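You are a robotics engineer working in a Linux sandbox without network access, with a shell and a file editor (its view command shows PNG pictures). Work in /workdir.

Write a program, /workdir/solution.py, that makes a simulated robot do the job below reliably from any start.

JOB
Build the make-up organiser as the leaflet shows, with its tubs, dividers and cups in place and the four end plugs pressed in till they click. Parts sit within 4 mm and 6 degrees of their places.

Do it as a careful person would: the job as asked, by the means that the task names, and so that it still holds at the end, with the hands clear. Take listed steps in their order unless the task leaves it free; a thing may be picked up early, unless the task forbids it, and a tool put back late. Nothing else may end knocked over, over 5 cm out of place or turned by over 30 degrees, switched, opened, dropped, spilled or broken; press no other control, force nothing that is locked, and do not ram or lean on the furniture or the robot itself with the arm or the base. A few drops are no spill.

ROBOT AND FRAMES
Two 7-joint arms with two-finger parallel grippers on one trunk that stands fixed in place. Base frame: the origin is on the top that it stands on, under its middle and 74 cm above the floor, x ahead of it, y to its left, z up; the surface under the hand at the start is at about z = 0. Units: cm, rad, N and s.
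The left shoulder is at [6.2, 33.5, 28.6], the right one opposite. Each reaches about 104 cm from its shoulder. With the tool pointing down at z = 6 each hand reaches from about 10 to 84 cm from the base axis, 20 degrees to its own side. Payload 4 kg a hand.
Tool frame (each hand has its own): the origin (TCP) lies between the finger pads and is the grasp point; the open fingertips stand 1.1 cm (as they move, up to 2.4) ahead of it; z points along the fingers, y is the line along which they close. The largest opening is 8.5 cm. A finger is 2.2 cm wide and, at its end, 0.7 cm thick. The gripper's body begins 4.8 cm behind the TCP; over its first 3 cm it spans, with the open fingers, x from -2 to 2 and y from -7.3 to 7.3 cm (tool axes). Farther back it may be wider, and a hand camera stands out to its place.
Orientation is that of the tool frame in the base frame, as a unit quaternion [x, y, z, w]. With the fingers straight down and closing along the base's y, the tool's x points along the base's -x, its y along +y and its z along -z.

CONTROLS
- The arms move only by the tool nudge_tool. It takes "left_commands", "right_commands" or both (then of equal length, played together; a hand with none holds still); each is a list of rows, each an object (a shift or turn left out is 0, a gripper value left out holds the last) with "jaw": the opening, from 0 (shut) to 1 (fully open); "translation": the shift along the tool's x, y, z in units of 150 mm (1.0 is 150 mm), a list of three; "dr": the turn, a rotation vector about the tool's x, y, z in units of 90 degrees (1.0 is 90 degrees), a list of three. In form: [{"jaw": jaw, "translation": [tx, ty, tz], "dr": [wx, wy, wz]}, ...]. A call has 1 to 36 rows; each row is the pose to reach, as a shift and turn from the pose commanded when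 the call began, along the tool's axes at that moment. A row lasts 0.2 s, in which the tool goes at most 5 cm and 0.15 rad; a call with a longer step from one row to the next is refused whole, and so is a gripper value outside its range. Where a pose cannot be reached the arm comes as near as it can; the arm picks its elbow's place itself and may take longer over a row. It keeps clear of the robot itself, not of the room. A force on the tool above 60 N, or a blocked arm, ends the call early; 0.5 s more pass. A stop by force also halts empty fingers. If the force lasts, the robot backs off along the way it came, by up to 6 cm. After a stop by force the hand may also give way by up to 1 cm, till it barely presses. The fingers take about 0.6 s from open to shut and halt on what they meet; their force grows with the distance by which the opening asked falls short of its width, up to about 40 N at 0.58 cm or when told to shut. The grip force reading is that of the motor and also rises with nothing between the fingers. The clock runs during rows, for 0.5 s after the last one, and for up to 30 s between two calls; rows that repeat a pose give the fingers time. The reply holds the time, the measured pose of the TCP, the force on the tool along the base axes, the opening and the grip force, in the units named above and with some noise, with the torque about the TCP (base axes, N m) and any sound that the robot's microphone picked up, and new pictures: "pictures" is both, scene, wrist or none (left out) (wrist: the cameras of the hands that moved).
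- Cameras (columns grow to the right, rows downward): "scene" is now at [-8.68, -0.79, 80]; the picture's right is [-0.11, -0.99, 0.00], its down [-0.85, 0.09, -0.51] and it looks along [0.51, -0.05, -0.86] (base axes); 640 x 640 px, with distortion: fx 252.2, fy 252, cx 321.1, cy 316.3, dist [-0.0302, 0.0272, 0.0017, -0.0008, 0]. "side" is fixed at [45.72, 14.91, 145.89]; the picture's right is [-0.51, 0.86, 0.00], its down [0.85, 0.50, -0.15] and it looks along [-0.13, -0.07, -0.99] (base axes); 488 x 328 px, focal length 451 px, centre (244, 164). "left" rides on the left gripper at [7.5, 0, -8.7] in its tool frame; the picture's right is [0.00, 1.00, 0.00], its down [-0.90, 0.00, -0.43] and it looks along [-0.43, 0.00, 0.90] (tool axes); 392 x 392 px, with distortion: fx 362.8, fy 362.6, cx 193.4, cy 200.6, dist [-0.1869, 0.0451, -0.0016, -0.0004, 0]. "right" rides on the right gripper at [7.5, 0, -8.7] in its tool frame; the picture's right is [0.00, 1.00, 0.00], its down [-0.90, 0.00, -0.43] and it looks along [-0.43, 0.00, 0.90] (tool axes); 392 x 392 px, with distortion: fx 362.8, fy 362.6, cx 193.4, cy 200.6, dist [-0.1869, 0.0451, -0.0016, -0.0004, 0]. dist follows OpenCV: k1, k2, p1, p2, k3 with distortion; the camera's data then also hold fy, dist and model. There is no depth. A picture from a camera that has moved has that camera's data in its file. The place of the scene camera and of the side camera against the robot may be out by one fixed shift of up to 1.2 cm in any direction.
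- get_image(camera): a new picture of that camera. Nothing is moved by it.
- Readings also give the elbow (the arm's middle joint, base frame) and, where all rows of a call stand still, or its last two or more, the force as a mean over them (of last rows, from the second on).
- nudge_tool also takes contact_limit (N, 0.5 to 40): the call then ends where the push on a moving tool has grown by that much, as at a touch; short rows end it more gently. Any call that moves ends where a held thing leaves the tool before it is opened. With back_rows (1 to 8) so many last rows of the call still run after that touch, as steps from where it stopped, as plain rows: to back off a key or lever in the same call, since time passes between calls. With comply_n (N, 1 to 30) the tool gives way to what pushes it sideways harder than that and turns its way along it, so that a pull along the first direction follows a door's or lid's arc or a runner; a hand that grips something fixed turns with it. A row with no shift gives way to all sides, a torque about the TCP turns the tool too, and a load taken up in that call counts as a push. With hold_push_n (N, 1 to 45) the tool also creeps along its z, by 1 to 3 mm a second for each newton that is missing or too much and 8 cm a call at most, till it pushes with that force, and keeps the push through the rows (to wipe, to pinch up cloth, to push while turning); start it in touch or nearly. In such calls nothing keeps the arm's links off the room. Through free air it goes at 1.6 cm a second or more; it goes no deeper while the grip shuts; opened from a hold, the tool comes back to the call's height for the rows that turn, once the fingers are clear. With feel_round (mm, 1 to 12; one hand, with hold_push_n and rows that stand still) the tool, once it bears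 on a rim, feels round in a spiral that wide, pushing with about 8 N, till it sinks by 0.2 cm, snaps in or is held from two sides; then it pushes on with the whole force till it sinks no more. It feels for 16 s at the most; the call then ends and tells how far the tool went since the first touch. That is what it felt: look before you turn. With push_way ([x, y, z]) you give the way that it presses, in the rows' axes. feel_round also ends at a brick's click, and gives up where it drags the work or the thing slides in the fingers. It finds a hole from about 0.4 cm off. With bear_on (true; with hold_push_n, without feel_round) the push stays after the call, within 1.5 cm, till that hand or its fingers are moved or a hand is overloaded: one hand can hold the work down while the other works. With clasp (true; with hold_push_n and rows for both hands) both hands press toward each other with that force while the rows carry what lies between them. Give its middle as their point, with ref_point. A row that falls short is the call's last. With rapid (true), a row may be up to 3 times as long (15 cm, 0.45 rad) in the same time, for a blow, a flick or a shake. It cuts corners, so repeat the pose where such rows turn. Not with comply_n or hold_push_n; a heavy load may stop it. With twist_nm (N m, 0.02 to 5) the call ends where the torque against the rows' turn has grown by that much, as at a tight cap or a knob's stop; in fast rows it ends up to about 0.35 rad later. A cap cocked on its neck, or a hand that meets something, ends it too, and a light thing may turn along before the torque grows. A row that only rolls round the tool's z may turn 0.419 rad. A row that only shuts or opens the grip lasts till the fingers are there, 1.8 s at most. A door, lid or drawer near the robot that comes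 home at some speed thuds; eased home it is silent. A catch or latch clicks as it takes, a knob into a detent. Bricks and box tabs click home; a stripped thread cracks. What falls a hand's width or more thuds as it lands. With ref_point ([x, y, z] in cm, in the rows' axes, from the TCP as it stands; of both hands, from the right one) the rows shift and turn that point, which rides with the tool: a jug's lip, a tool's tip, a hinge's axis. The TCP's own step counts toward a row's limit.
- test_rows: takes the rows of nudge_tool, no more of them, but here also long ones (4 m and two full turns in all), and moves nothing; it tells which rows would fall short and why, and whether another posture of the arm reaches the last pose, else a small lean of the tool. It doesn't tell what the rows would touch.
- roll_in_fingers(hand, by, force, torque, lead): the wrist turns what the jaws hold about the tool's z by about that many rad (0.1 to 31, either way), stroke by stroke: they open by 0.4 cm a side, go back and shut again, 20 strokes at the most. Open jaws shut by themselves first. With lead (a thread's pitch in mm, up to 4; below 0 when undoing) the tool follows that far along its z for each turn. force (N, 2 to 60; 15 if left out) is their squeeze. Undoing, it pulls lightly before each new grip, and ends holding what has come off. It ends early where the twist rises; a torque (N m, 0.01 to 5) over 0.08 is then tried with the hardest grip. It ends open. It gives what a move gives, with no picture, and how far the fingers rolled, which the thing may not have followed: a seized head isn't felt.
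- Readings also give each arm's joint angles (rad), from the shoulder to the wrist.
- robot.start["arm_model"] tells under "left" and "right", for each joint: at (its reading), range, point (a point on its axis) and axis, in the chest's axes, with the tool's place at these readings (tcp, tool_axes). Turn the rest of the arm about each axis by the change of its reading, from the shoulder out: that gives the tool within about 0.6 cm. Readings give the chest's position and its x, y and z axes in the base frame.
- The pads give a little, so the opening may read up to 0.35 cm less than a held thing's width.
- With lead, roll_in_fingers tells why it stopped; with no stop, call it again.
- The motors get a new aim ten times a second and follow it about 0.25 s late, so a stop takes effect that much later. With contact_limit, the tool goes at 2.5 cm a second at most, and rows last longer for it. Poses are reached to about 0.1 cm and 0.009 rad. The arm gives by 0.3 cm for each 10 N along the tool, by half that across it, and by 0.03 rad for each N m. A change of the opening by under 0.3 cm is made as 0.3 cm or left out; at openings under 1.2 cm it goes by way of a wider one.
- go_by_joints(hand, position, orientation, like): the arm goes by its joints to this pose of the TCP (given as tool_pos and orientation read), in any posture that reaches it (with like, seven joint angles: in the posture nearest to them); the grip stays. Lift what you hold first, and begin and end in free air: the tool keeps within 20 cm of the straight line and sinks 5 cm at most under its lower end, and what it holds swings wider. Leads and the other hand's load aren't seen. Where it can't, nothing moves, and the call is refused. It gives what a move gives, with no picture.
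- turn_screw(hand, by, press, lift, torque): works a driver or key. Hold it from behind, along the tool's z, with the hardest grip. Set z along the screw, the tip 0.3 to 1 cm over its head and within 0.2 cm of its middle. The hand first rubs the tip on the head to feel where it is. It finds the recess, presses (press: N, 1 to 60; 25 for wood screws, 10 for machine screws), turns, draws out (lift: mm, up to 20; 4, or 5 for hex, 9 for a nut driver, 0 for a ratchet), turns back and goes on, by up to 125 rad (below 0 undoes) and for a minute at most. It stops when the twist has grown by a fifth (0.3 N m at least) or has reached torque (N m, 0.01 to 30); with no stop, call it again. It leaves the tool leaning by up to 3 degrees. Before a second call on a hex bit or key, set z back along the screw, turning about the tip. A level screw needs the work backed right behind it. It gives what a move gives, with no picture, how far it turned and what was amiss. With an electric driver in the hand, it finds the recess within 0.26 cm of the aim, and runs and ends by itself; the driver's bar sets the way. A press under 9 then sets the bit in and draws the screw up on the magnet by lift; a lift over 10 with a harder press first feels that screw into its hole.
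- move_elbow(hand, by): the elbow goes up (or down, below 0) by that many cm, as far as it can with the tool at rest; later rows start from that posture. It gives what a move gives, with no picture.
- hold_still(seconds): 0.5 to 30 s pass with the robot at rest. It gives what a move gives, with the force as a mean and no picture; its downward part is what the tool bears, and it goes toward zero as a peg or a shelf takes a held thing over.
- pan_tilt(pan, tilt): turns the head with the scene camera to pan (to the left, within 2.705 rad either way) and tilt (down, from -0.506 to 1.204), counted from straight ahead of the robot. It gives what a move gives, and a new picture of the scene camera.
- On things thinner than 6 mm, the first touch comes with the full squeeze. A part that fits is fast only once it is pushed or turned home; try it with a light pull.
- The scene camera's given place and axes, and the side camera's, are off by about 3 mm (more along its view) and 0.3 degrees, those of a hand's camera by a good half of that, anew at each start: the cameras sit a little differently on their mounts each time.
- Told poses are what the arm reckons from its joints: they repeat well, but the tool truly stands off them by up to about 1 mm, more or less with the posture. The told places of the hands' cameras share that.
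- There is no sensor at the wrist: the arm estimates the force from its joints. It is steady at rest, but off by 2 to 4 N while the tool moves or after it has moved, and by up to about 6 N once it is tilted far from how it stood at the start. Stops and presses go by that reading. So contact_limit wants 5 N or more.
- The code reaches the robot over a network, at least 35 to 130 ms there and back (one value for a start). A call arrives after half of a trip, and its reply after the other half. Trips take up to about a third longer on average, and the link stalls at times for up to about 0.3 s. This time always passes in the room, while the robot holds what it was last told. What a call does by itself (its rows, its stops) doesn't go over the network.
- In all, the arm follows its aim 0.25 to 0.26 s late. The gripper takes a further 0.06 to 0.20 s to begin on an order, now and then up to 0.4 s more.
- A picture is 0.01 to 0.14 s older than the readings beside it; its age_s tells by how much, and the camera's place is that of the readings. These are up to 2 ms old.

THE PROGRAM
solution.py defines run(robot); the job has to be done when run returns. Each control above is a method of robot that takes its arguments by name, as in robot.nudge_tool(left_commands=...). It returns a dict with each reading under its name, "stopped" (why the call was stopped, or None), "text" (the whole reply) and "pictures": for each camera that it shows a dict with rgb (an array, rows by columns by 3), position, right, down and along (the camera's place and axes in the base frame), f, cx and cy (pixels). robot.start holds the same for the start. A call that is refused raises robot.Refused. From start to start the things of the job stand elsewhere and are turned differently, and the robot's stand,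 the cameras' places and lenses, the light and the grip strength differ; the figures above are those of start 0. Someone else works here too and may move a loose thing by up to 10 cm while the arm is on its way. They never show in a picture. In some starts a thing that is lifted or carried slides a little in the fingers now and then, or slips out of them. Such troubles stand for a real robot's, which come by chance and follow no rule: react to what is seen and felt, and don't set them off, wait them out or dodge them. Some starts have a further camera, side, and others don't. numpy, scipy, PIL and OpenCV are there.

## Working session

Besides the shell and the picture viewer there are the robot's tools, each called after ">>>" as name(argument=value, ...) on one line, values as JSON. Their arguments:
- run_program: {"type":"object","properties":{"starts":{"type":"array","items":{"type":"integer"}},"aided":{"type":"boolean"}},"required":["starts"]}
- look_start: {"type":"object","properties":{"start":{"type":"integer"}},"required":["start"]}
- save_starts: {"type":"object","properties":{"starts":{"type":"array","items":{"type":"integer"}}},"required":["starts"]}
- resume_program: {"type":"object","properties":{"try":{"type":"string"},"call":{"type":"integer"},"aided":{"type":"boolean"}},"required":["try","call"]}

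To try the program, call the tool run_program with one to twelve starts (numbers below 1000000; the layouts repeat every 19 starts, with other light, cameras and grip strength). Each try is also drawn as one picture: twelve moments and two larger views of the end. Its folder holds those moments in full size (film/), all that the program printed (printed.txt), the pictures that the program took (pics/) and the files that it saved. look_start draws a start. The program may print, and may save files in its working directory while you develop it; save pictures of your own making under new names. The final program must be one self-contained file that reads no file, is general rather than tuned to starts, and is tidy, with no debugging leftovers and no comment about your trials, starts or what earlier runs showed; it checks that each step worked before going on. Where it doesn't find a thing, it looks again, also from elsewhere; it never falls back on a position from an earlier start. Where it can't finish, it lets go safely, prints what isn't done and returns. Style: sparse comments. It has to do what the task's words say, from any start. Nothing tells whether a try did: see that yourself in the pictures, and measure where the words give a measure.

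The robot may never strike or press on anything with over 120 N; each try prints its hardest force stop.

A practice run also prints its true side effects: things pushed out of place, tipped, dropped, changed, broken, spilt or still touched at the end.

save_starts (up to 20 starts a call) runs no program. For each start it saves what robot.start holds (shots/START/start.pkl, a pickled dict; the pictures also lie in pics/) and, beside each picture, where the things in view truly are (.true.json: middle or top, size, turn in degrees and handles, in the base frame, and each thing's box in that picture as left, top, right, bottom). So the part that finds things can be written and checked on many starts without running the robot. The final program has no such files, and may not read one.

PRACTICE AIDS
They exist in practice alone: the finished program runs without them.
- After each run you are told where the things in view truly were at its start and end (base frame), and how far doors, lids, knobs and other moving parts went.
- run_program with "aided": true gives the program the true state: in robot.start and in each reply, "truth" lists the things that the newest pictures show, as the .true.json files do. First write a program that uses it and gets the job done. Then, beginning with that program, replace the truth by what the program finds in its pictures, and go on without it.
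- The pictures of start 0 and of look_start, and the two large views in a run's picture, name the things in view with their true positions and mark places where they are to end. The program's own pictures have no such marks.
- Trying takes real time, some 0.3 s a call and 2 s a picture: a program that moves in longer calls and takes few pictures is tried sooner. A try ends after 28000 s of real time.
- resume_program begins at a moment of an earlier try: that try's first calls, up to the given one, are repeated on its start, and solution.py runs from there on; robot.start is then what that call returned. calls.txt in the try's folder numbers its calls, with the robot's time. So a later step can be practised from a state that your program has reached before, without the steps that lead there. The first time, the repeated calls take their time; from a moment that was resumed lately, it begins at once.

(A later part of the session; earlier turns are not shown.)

```bash
cd /workdir && cat src/a_geom.py
```

```text
"""Builds the make-up organiser with two arms, guided by the cameras on their hands."""
from itertools import chain, product

import cv2
import numpy as np
from scipy.spatial.transform import Rotation

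DEG = np.pi / 180
SIGNS = (1, -1)


# ---------------------------------------------------------------- poses (4 x 4 matrices, cm)

def pose(shift=(0, 0, 0), turn=(0, 0, 0)):
    T = np.eye(4)
    T[:3, :3] = cv2.Rodrigues(np.array(turn, float))[0]
    T[:3, 3] = shift
    return T


def spin(angle):
    return pose(turn=(0, 0, angle))


def lean(angle):
    return pose(turn=(0, angle, 0))


def raised(T, by):
    return pose((0, 0, by)) @ T


def inverse(T):
    return np.linalg.inv(T)


def apply(T, points):
    return np.asarray(points, float) @ T[:3, :3].T + T[:3, 3]


def turn_of(T):
    return Rotation.from_matrix(T[:3, :3]).as_rotvec()


def distance(A, B):
    return np.linalg.norm(A[:3, 3] - B[:3, 3])


def angle_between(A, B):
    return np.linalg.norm(turn_of(inverse(A) @ B))


def heading_of(T):
    return np.arctan2(-T[0, 1], T[1, 1])


def ramp(value, low, high):
    return np.clip((value - low) / (high - low), 0, 1)


DOWN = lean(np.pi)


# ---------------------------------------------------------------- shapes

class Shape:
    """A rigid thing as the edges that a camera sees and the solids that hide or obstruct."""

    def __init__(self, paint=None):
        self.paint = paint
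        self.points, self.tangents = np.zeros((0, 3)), np.zeros((0, 3))
        self.boxes, self.tubes, self.hulls = [], [], []

    def _add(self, points, tangents):
        self.points = np.vstack([self.points, points])
        self.tangents = np.vstack([self.tangents, tangents])

    def line(self, a, b, pitch=0.6):
        a, b = np.array(a, float), np.array(b, float)
        length = np.linalg.norm(b - a)
        n = int(np.ceil(length / pitch))
        self._add(a + np.outer((np.arange(n) + 0.5) / n, b - a), np.tile((b - a) / length, (n, 1)))

    def ring(self, x, y, r, z, n=24):
        a = np.arange(n) * 2 * np.pi / n
        self._add(np.c_[x + r * np.cos(a), y + r * np.sin(a), np.full(n, z)], np.c_[-np.sin(a), np.cos(a), 0 * a])

    def rect(self, x, y, half_x, half_y, z, corner, pitch=0.6):
        for s in SIGNS:
            self.line((x - half_x + corner, y + s * half_y, z), (x + half_x - corner, y + s * half_y, z), pitch)
            self.line((x + s * half_x, y - half_y + corner, z), (x + s * half_x, y + half_y - corner, z), pitch)

    def box(self, xs, ys, zs):
        self.boxes.append([min(xs), min(ys), min(zs), max(xs), max(ys), max(zs)])
        self.hulls.append(np.array(list(product(xs, ys, zs)), float))

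    def tube(self, x, y, bore, r, z0, z1):
        self.tubes.append([x, y, bore, r, z0, z1])
        around = np.arange(12) * np.pi / 6
        self.hulls.append(np.array([(x + r * np.cos(a), y + r * np.sin(a), z) for a in around for z in (z0, z1)]))

    def include(self, other, shift):
        x, y, z = shift
        self._add(other.points + shift, other.tangents)
        self.boxes += [np.add(box, (x, y, z, x, y, z)) for box in other.boxes]
        self.tubes += [np.add(tube, (x, y, 0, 0, z, z)) for tube in other.tubes]
        self.hulls += [hull + shift for hull in other.hulls]

    @property
    def corners(self):
        return np.vstack(self.hulls)

    @property
    def middle(self):
        return (self.corners.min(0) + self.corners.max(0)) / 2

    def edges(self, eye):
        """The fixed edges plus the outlines of the round solids as seen from the eye."""
        points, tangents = [self.points], [self.tangents]
        for x, y, _, r, z0, z1 in self.tubes:
            n = max(3, int((z1 - z0) / 0.5))
            z = z0 + (np.arange(n) + 0.5) / n * (z1 - z0)
            toward = np.arctan2(eye[1] - y, eye[0] - x)
            half = np.arccos(min(1, r / np.hypot(eye[0] - x, eye[1] - y)))
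            for a in (toward + half, toward - half):
                points.append(np.c_[np.full(n, x + r * np.cos(a)), np.full(n, y + r * np.sin(a)), z])
                tangents.append(np.tile((0, 0, 1.0), (n, 1)))
        return np.vstack(points), np.vstack(tangents)

    def hides(self, points, eye, grow):
        """Which points are hidden from the eye by the solids, these grown by a margin."""
        ray = eye - points
        ray[abs(ray) < 1e-9] = 1e-9
        hidden = np.zeros(len(points), bool)
        if self.boxes:
            boxes = np.array(self.boxes)
            a = (boxes[:, :3] - grow - points[:, None]) / ray[:, None]
            b = (boxes[:, 3:] + grow - points[:, None]) / ray[:, None]
            enter, leave = np.minimum(a, b).max(2), np.maximum(a, b).min(2)
            hidden |= ((leave > np.maximum(enter, 0)) & (enter < 1)).any(1)
        if self.tubes:
            x, y, bore, r, z0, z1 = np.array(self.tubes).T
            a, b = (z0 - grow - points[:, 2:]) / ray[:, 2:], (z1 + grow - points[:, 2:]) / ray[:, 2:]
            enter, leave = np.maximum(np.minimum(a, b), 0), np.minimum(np.maximum(a, b), 1)
            origin = (points[:, :1] - x) + 1j * (points[:, 1:2] - y)
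            along = ray[:, :1] + 1j * ray[:, 1:2]
            nearest = np.clip(-(origin / along).real, enter, np.maximum(enter, leave))
            farthest = np.maximum(abs(origin + enter * along), abs(origin + leave * along))
            hidden |= ((leave > enter) & (abs(origin + nearest * along) < r + grow) & (farthest > bore - grow)).any(1)
        return hidden


SOCKETS = [(a * 9.8, b * 5.3) for a, b in product(SIGNS, SIGNS)]


def add_sockets(shape, z0, z1):
    for x, y in SOCKETS:
        shape.tube(x, y, 0.8, 1.25, z0, z1)
        shape.ring(x, y, 0.8, z1)
        shape.ring(x, y, 1.25, z1)


def make_base():
    shape = Shape("black")
    shape.box((-11, 11), (-6.5, 6.5), (0, 0.8))
    shape.rect(0, 0, 11, 6.5, 0.8, 0.3)
    shape.rect(0, 0, 11, 6.5, 0, 0.3)
    add_sockets(shape, 0.8, 2.6)
    for x, s in product((4.09, -4.09), SIGNS):
        shape.box((x + s * 3.76, x + s * 3.99), (-4.87, 4.87), (0.8, 1.27))
        shape.box((x - 3.99, x + 3.99), (s * 4.64, s * 4.87), (0.8, 1.27))
        for z in (0.8, 1.27):
            shape.rect(x, 0, 3.875 + 0.115 * s, 4.755 + 0.115 * s, z, 0.3, 1.2)
    return shape


def make_shelf(ringed):
    shape = Shape("black")
    shape.box((-11, 11), (-6.5, 6.5), (1.4, 1.8))
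    shape.rect(0, 0, 11, 6.5, 1.4, 0.3)
    add_sockets(shape, 0, 3.4)
    for x, y in SOCKETS:
        shape.ring(x, y, 1.25, 0)
    for s in SIGNS:
        shape.box((-8.62, 8.62), (s * 6.2, s * 6.5), (1.8, 3.4))
        shape.box((s * 10.7, s * 11), (-4.12, 4.12), (1.8, 3.4))
        for inset, z in ((0, 3.4), (0.3, 3.4), (0.3, 1.8)):
            shape.line((-8.62, s * (6.5 - inset), z), (8.62, s * (6.5 - inset), z))
            shape.line((s * (11 - inset), -4.12, z), (s * (11 - inset), 4.12, z))
        if ringed:
            shape.tube(s * 4.2, 0, 2.66, 2.94, 1.8, 2.6)
            for r, z in product((2.66, 2.94), (1.8, 2.6)):
                shape.ring(s * 4.2, 0, r, z, 32)
            continue
        for end, flank in product(SIGNS, SIGNS):
            xs = (s * 3.4 + flank * 0.27, s * 3.4 + flank * 0.56)
            shape.box(xs, (end * 5.43, end * 6.2), (1.8, 3.4))
            shape.line((xs[0], end * 5.43, 3.4), (xs[1], end * 5.43, 3.4))
            for x in xs:
                shape.line((x, end * 5.5, 3.4), (x, end * 6.15, 3.4), 0.22)
                shape.line((x, end * 5.43, 2.0), (x, end * 5.43, 3.3), 0.45)
    return shape


def make_post():
    shape = Shape("gold")
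    shape.tube(0, 0, 0, 0.8, 0.15, 8.35)
    for r, z in ((0.645, 0), (0.8, 0.15), (0.8, 8.35), (0.645, 8.5)):
        shape.ring(0, 0, r, z)
    return shape


def make_plug():
    shape = Shape("gold")
    shape.tube(0, 0, 0, 0.78, 0.05, 1.2)
    shape.tube(0, 0, 0, 1.25, 1.2, 2.2)
    shape.box((-0.66, 0.66), (-0.66, 0.66), (2.2, 2.5))
    for r, z in ((0.78, 0.05), (1.25, 1.2), (1.25, 2.2), (0.95, 2.5)):
        shape.ring(0, 0, r, z, 32)
    return shape


def make_cup():
    shape = Shape("pink")
    shape.tube(0, 0, 2.23, 2.5, 0.35, 6)
    shape.tube(0, 0, 0, 2.5, 0, 0.35)
    for r, z in ((2.5, 0), (2.23, 0.35), (2.23, 6), (2.5, 6)):
        shape.ring(0, 0, r, z, 40)
    return shape


def make_tub():
    shape = Shape("pink")
    shape.box((-3.3, 3.3), (-4.2, 4.2), (0, 0.3))
    for s in SIGNS:
        shape.box((s * 3.34, s * 3.6), (-4.5, 4.5), (0.25, 3.95))
        shape.box((-3.6, 3.6), (s * 4.24, s * 4.5), (0.25, 3.95))
    for inset, z in ((0, 0.25), (0, 3.95), (0.26, 3.95)):
        shape.rect(0, 0, 3.6 - inset, 4.5 - inset, z, 0.8, 0.4)
    return shape


def make_divider():
    shape = Shape("pink")
    shape.box((-0.18, 0.18), (-6, 6), (0, 4.2))
    for s, z in product(SIGNS, (0, 4.2)):
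        shape.line((s * 0.18, -5.9, z), (s * 0.18, 5.9, z))
        shape.line((-0.15, s * 6, z), (0.15, s * 6, z), 0.1)
    for a, b in product(SIGNS, SIGNS):
        shape.line((a * 0.18, b * 6, 0.2), (a * 0.18, b * 6, 4.0), 0.5)
    return shape


SHAPES = {"base": make_base(), "grooved shelf": make_shelf(False), "ringed shelf": make_shelf(True),
          "post": make_post(), "plug": make_plug(), "cup": make_cup(), "tub": make_tub(), "divider": make_divider()}
ROUND = ("post", "plug", "cup")
HOLDERS = {"post": Shape(), "divider": Shape()}
HOLDERS["post"].tube(0, 0, 0, 1.2, 0, 1.6)
HOLDERS["divider"].box((-0.55, 0.55), (-6.4, 6.4), (0, 1.2))
MOUTHS = {"cup": Shape(), "tub": Shape()}
MOUTHS["cup"].ring(0, 0, 2.37, 6)
MOUTHS["tub"].rect(0, 0, 3.47, 4.37, 3.95, 0.8)


def flip(kind):
    """Turns a part over about its middle."""
    return pose(SHAPES[kind].middle) @ DOWN @ pose(-SHAPES[kind].middle)


def fingertip(gap):
    """How far the fingertips stand ahead of the tool's origin."""
    return np.sqrt(5.7 ** 2 - (gap / 2 - 0.55) ** 2) - 3.28


def make_hand(gap):
    shape, tip, half = Shape(), fingertip(gap), gap / 2
    for s in SIGNS:
        shape.box((-1.1, 1.1), (s * half, s * (half + 0.7)), (tip - 3.75, tip))
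        for back, out, wide in ((1.2, 1.35, 0.9), (2.5, 1.9, 1.2), (3.8, 3.0, 1.8)):
            shape.box((-wide, wide), (s * (half + 0.3), s * (half + out)), (tip - back - 3, tip - back))
    shape.box((-2, 2), (-5.6 - 0.2 * gap, 5.6 + 0.2 * gap), (-9, min(-4.8, tip - 6.5)))
    return shape
```

```bash
cd /workdir && cat src/b_vision.py
```

```text
# ---------------------------------------------------------------- pictures

MOUNT = pose((7.5, 0, -8.73), (0, -25.5 * DEG, 0)) @ spin(np.pi / 2)
WOOD, TRAY = np.array([0.15, 0.25]), np.array([0.01, 0.04])


class Camera:
    """What is learnt about a hand's camera: its true seat on the hand and its colour cast."""

    def __init__(self):
        self.mount = MOUNT
        self.cast = np.zeros(2)

    def seat_by_fingers(self, view):
        fingers, tip = Shape(), fingertip(view.gap)
        for s in SIGNS:
            y = s * view.gap / 2
            fingers.line((-0.8, y, tip), (0.8, y, tip), 0.13)
            fingers.line((-1.1, y, tip - 0.4), (-1.1, y, tip - 3.3), 0.24)
            fingers.line((1.1, y + s * 0.645, tip - 0.45), (1.1, y + s * 0.645, tip - 1), 0.14)
            fingers.line((1.1, y + s * 0.15, tip - 0.37), (1.1, y + s * 0.5, tip - 0.37), 0.04)
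        found, _ = fit(fingers, view.tool, [view], (0.45, 0.45, 0.45, 0.002, 0.002, 0.002), (0, 1, 2),
                       frame=view.tool @ MOUNT, cover=None)
        return inverse(found) @ view.tool @ self.mount

    def calibrate(self, views):
        seats = [self.seat_by_fingers(view) for view in views]
        self.mount = pose(np.median([seat[:3, 3] for seat in seats], 0)) @ pose(turn=turn_of(MOUNT))
        chroma = np.vstack([view.chroma()[:240:4, ::4].reshape(-1, 2) for view in views])
        counts = cv2.GaussianBlur(np.histogram2d(*chroma.T, 120, [(-0.4, 0.8)] * 2)[0], None, 1.5)
        pairs = counts * np.roll(counts, np.rint(100 * (WOOD - TRAY)).astype(int), (0, 1))
        self.cast = (np.array(np.unravel_index(pairs.argmax(), pairs.shape)) - 39.5) / 100 - WOOD


class View:
    """One picture of a hand's camera."""

    def __init__(self, reply, hand, camera):
        self.data = data = reply["pictures"][hand]
        self.camera, self.gap = camera, reply[hand + "_finger_gap"]
        axes = np.array([data["right"], data["down"], data["along"]]).T
        self.tool = pose(reply[hand + "_tool_pos"], Rotation.from_matrix(axes @ MOUNT[:3, :3].T).as_rotvec())
        self.rgb = data["rgb"].astype(np.float32)
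        self.hand = make_hand(self.gap)
        self.grain = self._edge_directions()
        self._paints = None
        self.clear = np.zeros(self.rgb.shape[:2], np.float32)
        self.clear[2:-2, 2:-2] = 1
        for hull in self.hand.hulls[:-1]:
            self.fill(self.clear, apply(self.tool, hull), 0)
        self.clear = cv2.erode(self.clear, np.ones((9, 9)))

    @property
    def eye(self):
        return (self.tool @ self.camera.mount)[:3, 3]

    def project(self, points):
        local = apply(inverse(self.tool @ self.camera.mount), points)
        depth = np.maximum(local[..., 2], 0.1)
        x, y = np.clip(local[..., 0] / depth, -1, 1), np.clip(local[..., 1] / depth, -1, 1)
        k1, k2, p1, p2, _ = self.data.get("dist", (0,) * 5)
        r2 = x * x + y * y
        radial = 1 + k1 * r2 + k2 * r2 * r2
        u = self.data["f"] * (x * radial + 2 * p1 * x * y + p2 * (r2 + 2 * x * x))
        v = self.data.get("fy", self.data["f"]) * (y * radial + p1 * (r2 + 2 * y * y) + 2 * p2 * x * y)
        return np.stack([u + self.data["cx"], v + self.data["cy"]], -1)

    def fill(self, image, hull, value):
        cv2.fillConvexPoly(image, cv2.convexHull(np.rint(self.project(hull)).astype(np.int32)), value)

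    def shows(self, points, cover):
        """Which points lie in the picture, hidden neither by the hand nor by the (shape, pose) pairs of cover."""
        pixels = self.project(points)
        seen = ((pixels > 4) & (pixels < np.array(self.rgb.shape[1::-1]) - 5)).all(1)
        for shape, T in [] if cover is None else [(self.hand, self.tool), *cover]:
            back = inverse(T)
            seen[seen] = ~shape.hides(apply(back, points[seen]), apply(back, self.eye), 0.06)
        return seen

    def _edge_directions(self):
        """Per pixel, twice the angle of the edge's normal as a complex number; 1 long at a clear edge."""
        soft = cv2.GaussianBlur(16 * np.sqrt(self.rgb), None, 0.8)
        slope = (cv2.Sobel(soft, -1, 1, 0) + 1j * cv2.Sobel(soft, -1, 0, 1)) / 8
        field = (slope ** 2).sum(2) / ((abs(slope) ** 2).sum(2) + 16)
        return cv2.GaussianBlur(field.real, None, 0.8) + 1j * cv2.GaussianBlur(field.imag, None, 0.8)

    def chroma(self):
        return -np.diff(np.log(cv2.GaussianBlur(self.rgb, None, 0.8) + 8))

    def paint(self, name):
        """Per pixel, how much it looks like that material."""
        if self._paints is None:
            red, yellow = np.moveaxis(self.chroma() - self.camera.cast, 2, 0)
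            light = cv2.GaussianBlur(self.rgb.mean(2), None, 0.8)
            bright = np.percentile(light, 85)
            around = cv2.morphologyEx(light, cv2.MORPH_OPEN, cv2.getStructuringElement(cv2.MORPH_ELLIPSE, (27, 27)))
            gold = ramp(yellow - red, 0.15, 0.23) * ramp(light / bright, 0.15, 0.3)
            glare = ramp(light - around, 20, 45) * ramp(light / bright, 1.05, 1.15) * ramp(red, 0.1, 0.05)
            paints = {"gold": np.maximum(gold, glare),
                      "pink": ramp(red - 0.7 * yellow, 0.07, 0.15) * ramp(yellow, -0.2, -0.1),
                      "black": ramp(light / bright, 0.72, 0.56) * ramp(np.hypot(red - 0.02, yellow - 0.02), 0.2, 0.14),
                      "wood": ramp(yellow, 0.15, 0.2) * (1 - gold),
                      "plain": 1 - abs(self.grain)}
            self._paints = {key: value.astype(np.float32) for key, value in paints.items()}
        return self._paints[name]

    def nearest_edges(self, pixels, normals, reach):
        """Offset along each normal to the best edge within reach (px), and that edge's clearness."""
        steps = np.arange(-np.ceil(reach) - 1, np.ceil(reach) + 1.1, 0.5)
        profile = 0
        for aside in (-1, 0, 1):
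            at = pixels[:, None] + steps[:, None] * normals[:, None] + aside * (normals[:, ::-1] * (1, -1))[:, None]
            profile = profile + cv2.remap(self.rgb, at.astype(np.float32), None, cv2.INTER_CUBIC,
                                          borderMode=cv2.BORDER_REPLICATE) / 3
        slope = np.linalg.norm(profile[:, 2:] - profile[:, :-2], axis=2)
        before, here, after = slope[:, :-2], slope[:, 1:-1], slope[:, 2:]
        steps = steps[2:-2]
        merit = ((here >= before) & (here > after)) * np.minimum(here, 25) ** 0.7 * np.exp(-1.4 * (steps / reach) ** 2)
        best = np.arange(len(pixels)), merit.argmax(1)
        between = (before - after)[best] / np.minimum((before - 2 * here + after)[best], -1e-9)
        return steps[best[1]] + 0.25 * np.clip(between, -1, 1), (merit[best] > 0) * ramp(here[best], 2, 12)


def sample(image, pixels):
    column = np.clip(np.rint(pixels[..., 0]).astype(int), 0, image.shape[1] - 1)
    return image[np.clip(np.rint(pixels[..., 1]).astype(int), 0, image.shape[0] - 1), column]


def outline(shape, T, view, cover, frame):
    """The visible edge points of a shape: their pixels, normals and how the pixels move with the pose."""
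    eye = apply(inverse(T), view.eye)
    points, tangents = shape.edges(eye)
    free = ~shape.hides(points, eye, -0.02)
    points, tangents = apply(T, points[free]), tangents[free] @ T[:3, :3].T
    pixels = view.project(points)
    along = view.project(points + 0.01 * tangents) - pixels
    length = np.linalg.norm(along, axis=1)
    keep = view.shows(points, cover) & (length > 0.02)
    points, pixels = points[keep], pixels[keep]
    normals = along[keep, ::-1] * (1, -1) / length[keep, None]
    moves = [points + 1e-3 * axis for axis in frame[:3, :3].T]
    moves += [points + 1e-3 * np.cross(axis, points - frame[:3, 3]) for axis in frame[:3, :3].T]
    return pixels, normals, np.moveaxis(view.project(np.array(moves)) - pixels, 0, 2) / 1e-3


def inward(shape, T, view, pixels, normals):
    """Per edge point, the side of its normal on which the shape lies; 0 away from the silhouette."""
    mask = np.zeros(view.rgb.shape[:2], np.uint8)
    for hull in shape.hulls:
        view.fill(mask, apply(T, hull), 1)
    return sample(mask, pixels + 2.5 * normals).astype(int) - sample(mask, pixels - 2.5 * normals)


def merits(shape, T, outlines, trials, blur=0):
    """How well each trial change of pose lays edges on edges and the silhouette round the shape's colour."""
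    def soft(image):
        return cv2.GaussianBlur(image, None, blur) if blur else image

    merit = 0
    thin = 1 + sum(len(pixels) for _, (pixels, _, _) in outlines) // 260
    for view, parts in outlines:
        pixels, normals, slopes = (part[::thin] for part in parts)
        moved = pixels.astype(np.float32) + np.tensordot(trials.astype(np.float32), slopes.astype(np.float32), (1, 2))
        grain = soft(view.grain.real) + 1j * soft(view.grain.imag)
        merit = merit + (sample(grain, moved) @ (normals[:, 0] - 1j * normals[:, 1]) ** 2).real * (1 + 0.3 * blur)
        if shape.paint:
            side, paint = inward(shape, T, view, pixels, normals), soft(view.paint(shape.paint))
            moved, step = moved[:, side != 0], ((1.5 + blur) * side[:, None] * normals)[side != 0]
            merit = merit + (sample(paint, moved + step) - sample(paint, moved - step)).sum(1)
    return merit


def best_change(shape, T, outlines, spread, axes):
    """The best change of pose along the given axes: on a grid, or for all six by ever finer random trials."""
    if len(axes) == 6:
        dice, best = np.random.default_rng(0), np.zeros((8, 6))
        for stride in np.geomspace(0.7, 0.05, 10):
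            trials = np.vstack([best, np.repeat(best, 200, 0) + stride * spread * dice.normal(size=(1600, 6))])
            best = trials[np.argsort(-merits(shape, T, outlines, trials, 6 * stride))[:8]]
        return best[0]
    ranges = [[0]] * 6
    for axis in axes:
        speed = max(np.percentile(np.linalg.norm(slopes[..., axis], axis=1), 80) for _, (_, _, slopes) in outlines)
        n = int(np.clip(spread[axis] * speed / 1.7, 1, 11 if len(axes) > 2 else 24))
        ranges[axis] = np.linspace(-spread[axis], spread[axis], 2 * n + 1)
    trials = np.array(list(product(*ranges)))
    return trials[np.argmax(merits(shape, T, outlines, trials) * (1 - 0.04 * ((trials / spread) ** 2).sum(1)))]


def fit(shape, guess, views, spread, search=(), frame=None, cover=()):
    """Fits a shape's edges to the pictures; returns its pose and the share of edges that were found.

    spread is the doubt in the guess: three shifts and three turns along the axes of frame."""
    spread = np.array(spread, float)
    frame = pose(apply(guess, shape.middle)) if frame is None else frame

    def changed(change):
        return frame @ pose(change[:3], change[3:]) @ inverse(frame) @ guess

    def outlines(change):
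        found = [(view, outline(shape, changed(change), view, cover, frame)) for view in views]
        return [(view, parts) for view, parts in found if len(parts[0]) >= 8]

    change = np.zeros(6)
    if search and outlines(change):
        change = best_change(shape, guess, outlines(change), spread, search)
    for reach in (3, 2, 1.5, 1.5):
        rows, misses, weights = [], [], []
        for view, (pixels, normals, slopes) in outlines(change):
            miss, clearness = view.nearest_edges(pixels, normals, reach)
            rows.append(np.einsum("ni,nik->nk", normals, slopes))
            misses.append(miss)
            weights.append(clearness * min(2, 80 / len(miss)))
        if not rows:
            return guess, 0.0
        rows, misses, weights = np.vstack(rows), np.concatenate(misses), np.concatenate(weights)
        step = np.zeros(6)
        for _ in range(5):
            weighted = rows.T * weights / (1 + ((misses - rows @ step) / (0.3 * reach)) ** 2)
            step = np.linalg.solve(weighted @ rows + np.diag(spread ** -2), weighted @ misses - change / spread ** 2)
        change += step
    agreement = [(sample(view.grain, pixels) * (normals[:, 0] - 1j * normals[:, 1]) ** 2).real
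                 for view, (pixels, normals, _) in outlines(change)]
    return changed(change), np.concatenate(agreement).mean() if agreement else 0.0


def painted(shape, T, views, cover=()):
    """The share of a shape's picture that has its colour."""
    points = apply(T, shape.middle + 0.75 * (shape.points - shape.middle))
    values = [value for view in views
              for value in sample(view.paint(shape.paint), view.project(points[view.shows(points, cover)]))]
    return np.mean(values) if values else 0.0


def contrast(shape, T, views, cover=()):
    """How much more of a shape's colour lies just inside its silhouette than just outside."""
    values = []
    for view in views:
        pixels, normals, _ = outline(shape, T, view, cover, np.eye(4))
        if len(pixels):
            side = inward(shape, T, view, pixels, normals)
            reach = max(1.5, 0.15 * view.data["f"] / np.linalg.norm(view.eye - apply(T, shape.middle)))
            pixels, step, paint = pixels[side != 0], (reach * side[:, None] * normals)[side != 0], view.paint(shape.paint)
            values.extend(sample(paint, pixels + step) - sample(paint, pixels - step))
    return np.mean(values) if values else 0.0


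# ---------------------------------------------------------------- finding things

CELL = 0.2
TRAY_HALF, TRAY_FLOOR, TRAY_RIM = (15.1, 16.0), 0.5, 0.9
FOUND, LIKELY, SURE, CLEAR = 0.22, 0.42, 0.5, 0.62


class Plan:
    """A patch of the table as a raster, rows along y and columns along x."""

    def __init__(self, low, high):
        self.low = np.array(low, float)
        self.x, self.y = np.meshgrid(np.arange(low[0], high[0], CELL), np.arange(low[1], high[1], CELL))

    def cells(self, points):
        return (np.asarray(points)[..., :2] - self.low) / CELL

    def stamp(self, points):
        """The cells under the convex hull of the points."""
        mask = np.zeros(self.x.shape, np.uint8)
        cv2.fillConvexPoly(mask, cv2.convexHull(np.rint(self.cells(points) * 16).astype(np.int32)), 1, shift=4)
        return mask

    def paint(self, views, name, z, cover=()):
        """The mean of the pictures' paint on the level z, where cover doesn't hide it; that level comes out sharp."""
        points = np.dstack([self.x, self.y, np.full_like(self.x, z)])
        hulls = [apply(T, hull) for shape, T in cover for hull in shape.hulls]
        total, weight = 0, 0.05
        for view in views:
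            clear = view.clear.copy()
            for hull in hulls:
                if hull[:, 2].max() > z:
                    view.fill(clear, hull, 0)
            pixels = view.project(points).astype(np.float32)
            seen = cv2.remap(clear, pixels, None, cv2.INTER_LINEAR)
            total, weight = total + seen * cv2.remap(view.paint(name), pixels, None, cv2.INTER_LINEAR), weight + seen
        return (total / weight).astype(np.float32)


def disc(radius):
    size = 2 * int(round(radius / CELL)) + 1
    return cv2.getStructuringElement(cv2.MORPH_ELLIPSE, (size, size))


def foot(kind, T):
    """The height of a part's lowest point."""
    return apply(T, np.vstack([SHAPES[kind].corners, SHAPES[kind].points]))[:, 2].min()


def resting(kind, turn):
    """The pose of a part so turned, lying on z = 0 with its middle over the origin."""
    T = pose(turn=turn)
    middle = apply(T, SHAPES[kind].middle)
    return pose((-middle[0], -middle[1], -foot(kind, T))) @ T


UPRIGHT, ON_STEM, ON_SIDE, TOPPLING, ON_HEAD = ((0, angle * DEG, 0) for angle in (0, 68, 90, 110, 180))
# how a part can rest: its turn, the level where it shows best, the step of headings, how many look alike from afar
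RESTS = {"base": [(UPRIGHT, 0.8, 5, 1)],
         "grooved shelf": [(UPRIGHT, 2.6, 5, 1)],
         "ringed shelf": [(UPRIGHT, 2.6, 5, 1)],
         "tub": [(UPRIGHT, 3.0, 6, 1)],
         "cup": [(UPRIGHT, 4.5, 180, 1), (ON_SIDE, 2.5, 12, 4), (ON_HEAD, 4.5, 180, 1)],
         "divider": [(UPRIGHT, 4.2, 3, 1), (ON_SIDE, 0.3, 5, 1)],
         "post": [(UPRIGHT, (4, 6.5, 8.2), 180, 1), (ON_SIDE, 0.8, 6, 1)],
         "plug": [(UPRIGHT, 2.3, 180, 1), (ON_STEM, 1.3, 180, 12), (ON_SIDE, 1.3, 180, 12), (ON_HEAD, 1.2, 180, 1)]}


def sightings(kind, rest, views, plan, floor, allowed, cover, count):
    """Rough poses on the floor at which a blot of the part's colour has the part's outline."""
    turn, level, step, alike = rest
    shape, T = SHAPES[kind], resting(kind, turn)
    paint = np.mean([plan.paint(views, shape.paint, floor + z, cover) for z in np.atleast_1d(level)], 0) * allowed
    reach = np.linalg.norm(apply(T, shape.corners)[:, :2], axis=1).max() + 1.6
    half = np.ceil(reach / CELL) * CELL
    small = Plan((-half, -half), (half + CELL / 2, half + CELL / 2))
    best, heading = np.full(paint.shape, -1, np.float32), np.zeros(paint.shape)
    for angle in np.arange(0, 180, step) * DEG:
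        inside = small.stamp(apply(spin(angle) @ T, shape.corners))
        around = cv2.dilate(inside, disc(1.2)) - cv2.dilate(inside, disc(0.4))
        merit = cv2.filter2D(paint, -1, inside / inside.sum() - around / around.sum(), borderType=cv2.BORDER_CONSTANT)
        heading[merit > best] = angle
        best = np.maximum(best, merit)
    for _ in range(count):
        cell = np.unravel_index(best.argmax(), best.shape)
        if best[cell] < 0.2:
            return
        x, y = plan.x[cell], plan.y[cell]
        yield [pose((x, y, floor), (0, 0, heading[cell] + 2 * np.pi * i / alike)) @ T for i in range(alike)]
        best[np.hypot(plan.x - x, plan.y - y) < 0.6 * reach] = 0


def colour_votes(views, name, cover, points):
    """Per point, the views that show the colour there less those that don't; known parts are left out of the vote."""
    votes = 0
    for view in views:
        behind, alike = view.clear.copy(), view.clear.copy()
        for shape, T in cover:
            for hull in shape.hulls:
                view.fill(alike if shape.paint == name else behind, apply(T, hull), 0)
        paint = view.paint(name)
        votes = votes + sample(cv2.erode(alike, np.ones((5, 5))) * (paint - behind * (1 - paint)), view.project(points))
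    return votes


def tumbled(kind, views, low, high, cover, count):
    """Rough poses within the box, turned any way, at which the part fits into its colour in all the views."""
    shape, dice, pitch = SHAPES[kind], np.random.default_rng(0), np.cbrt(np.prod(high - low) / 6e5)
    grid = np.stack(np.meshgrid(*[np.arange(a, b, pitch) for a, b in zip(low, high)], indexing="ij"), -1)
    votes = np.pad(colour_votes(views, shape.paint, cover, grid), 1, constant_values=-1)
    edges = shape.edges(shape.middle + (99, 0, 0))[0] - shape.middle
    edges = 0.92 * edges[dice.permutation(len(edges))[:90]]

    def merit(middles, turns):
        cells = np.rint((middles[:, None] + edges @ turns.as_matrix().transpose(0, 2, 1) - low) / pitch).astype(int) + 1
        return votes[tuple(np.moveaxis(np.clip(cells, 0, np.array(votes.shape) - 1), 2, 0))].mean(1)

    likely = grid[votes[1:-1, 1:-1, 1:-1] > max(1, 0.6 * votes.max())]
    if not len(likely):
        return
    middles, turns = dice.choice(likely, 30000), Rotation.from_quat(dice.normal(size=(30000, 4)))
    best = np.argsort(-merit(middles, turns))[:60]
    for stride in np.geomspace(1, 0.1, 20):
        tries = np.repeat(best, 40)
        noise = stride * dice.normal(size=(len(tries), 6)) * (np.arange(len(tries)) % 40 > 0)[:, None]
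        middles, turns = middles[tries] + 0.8 * noise[:, :3], Rotation.from_rotvec(0.2 * noise[:, 3:]) * turns[tries]
        best = merit(middles, turns).reshape(-1, 40).argmax(1) + 40 * np.arange(len(best))
    found = []
    for i in best[np.argsort(-merit(middles[best], turns[best]))]:
        T = pose(middles[i], turns[i].as_rotvec()) @ pose(-shape.middle)
        if len(found) < count and all(distance(T, other) > 1.5 for other in found):
            found.append(T)
            yield T


def facing(views, shape, T, count=4):
    """Of many views, those that show most of a part."""
    if len(views) < count:
        return views
    corners = apply(T, shape.points[::4])
    shown = [(view.shows(corners, ()).mean() - 0.002 * np.linalg.norm(view.eye - T[:3, 3]), i)
             for i, view in enumerate(views)]
    return [views[i] for share, i in sorted(shown, reverse=True)[:count] if share > 0.25]


def holder(kind, T):
    """The tray's stand round the foot of an upright post or divider, as a list of (shape, pose)."""
    return [(HOLDERS[kind], T)] if kind in HOLDERS and T[2, 2] > 0.9 and T[2, 3] < TRAY_RIM else []


def doubt(kind, T, shift):
    """The spread and the search axes for fitting a part that rests on something."""
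    height, rocking = (0.25, 0.03) if "shelf" in kind else (0.03, 0.004)
    if kind in ROUND and abs(T[2, 2]) > 0.9:
        return (shift, shift, height, rocking, rocking, 1e-4), (0, 1)
    return (shift, shift, height, rocking, rocking, shift * (0.3 if kind in ("plug", "cup") else 0.1)), (0, 1, 5)


def settled(kind, T):
    """The same pose in a standard form: a round part's y level, a divider's z upward and its x downward."""
    if kind in ROUND:
        return pose(T[:3, 3], (0, 0, np.arctan2(T[1, 2], T[0, 2]))) @ lean(np.arccos(np.clip(T[2, 2], -1, 1)))
    if kind == "divider":
        T = T @ flip(kind) if T[2, 2] < 0 else T
        return T @ spin(np.pi * (T[2, 0] > 0))
    return T


def hollowness(kind, T, views, cover):
    """Above 0 where the pictures show a part's mouth as a hollow: darker than its rim and unevenly shaded."""
    rings, vote = [apply(T, MOUTHS[kind].points * (size, size, 1)) for size in (1, 0.75, 0.35)], 0
    for view in views:
        ray, seen = view.eye - rings[0].mean(0), view.shows(rings[0], cover)
        if T[:3, 2] @ ray > 0.28 * np.linalg.norm(ray) and seen.mean() > 0.7:
            light = np.log(sample(cv2.blur(view.rgb.sum(2), (3, 3)), view.project(np.array(rings)[:, seen])) + 12)
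            vote += np.clip(np.median(light[0] - light[1]) + np.ptp(np.percentile(light[1:], (20, 80))) - 0.35, -0.25, 0.25)
    return vote


def right_way_round(kind, T, views, cover):
    """The pose or its flip, by where the mouth is seen. A shallow tub shows little of it and is taken to stand."""
    if kind not in MOUTHS:
        return T
    return max(T, T @ flip(kind), key=lambda T: hollowness(kind, T, views, cover) + (kind == "tub") * T[2, 2])


def settle(kind, guess, views, cover, shift, askew=False):
    """Refines a rough pose, with askew also in height and lean; returns it with a score from edges and colour."""
    shape = SHAPES[kind]
    cover = [(other, T) for other, T in cover if distance(T, guess) < 25]
    T = guess
    for spread, axes in [((shift,) * 3 + (0.2,) * 3, range(6))] * 2 if askew else [doubt(kind, T, shift)]:
        T, _ = fit(shape, T, views, spread, axes, cover=cover + holder(kind, T))
    cover += holder(kind, T)
    T, support = fit(shape, T, views, *doubt(kind, T, 0.25), cover=cover)
    if kind == "plug":  # its few edges drown in glare
        support = (support + contrast(shape, T, views, cover)) / 2
    return T, support * min(1, painted(shape, T, views, cover) / 0.7) * (foot(kind, T) > -0.4)


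def find_outline(wood, plan, bands, allowed, span):
    """The pose at which the weighted bands, each a list of (xs, ys) rectangles, cover the most wood."""
    small, best = Plan((-26, -26), (26.1, 26.1)), (-np.inf, None)
    for angle in np.arange(-span, span + 1) * DEG:
        kernel = 0
        for weight, rectangles in bands:
            band = np.max([small.stamp(apply(spin(angle), list(product(xs, ys, [0])))) for xs, ys in rectangles], 0)
            kernel = kernel + band / band.sum() * weight
        merit = cv2.filter2D(wood, -1, kernel, borderType=cv2.BORDER_CONSTANT) * allowed
        cell = np.unravel_index(merit.argmax(), merit.shape)
        if merit[cell] > best[0]:
            best = merit[cell], pose((plan.x[cell], plan.y[cell], 0), (0, 0, angle))
    return best[1]


def find_leaflet(wood, plan):
    """The pose of the middle of the leaflet's foot: a long edge with wood before it and beside it."""
    bands = [(0.7, [((-1.4, -0.2), (-20, 20))]), (0.3, [((0.2, 1.6), (s * 22, s * 24)) for s in SIGNS]),
             (-1, [((0.2, 1.6), (-20, 20))])]
    return find_outline(wood, plan, bands, (abs(plan.x - 52) < 16) & (abs(plan.y) < 25), 8)


def find_tray(wood, plan, side):
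    def frame(a, b):
        x, y = TRAY_HALF
        return [band for s in SIGNS for band in (((s * (x + a), s * (x + b)), (-y, y)), ((-x, x), (s * (y + a), s * (y + b))))]

    return find_outline(wood, plan, [(1, frame(0.1, 0.9)), (-1, frame(-0.9, -0.1))], side * plan.y > 5, 25)
```

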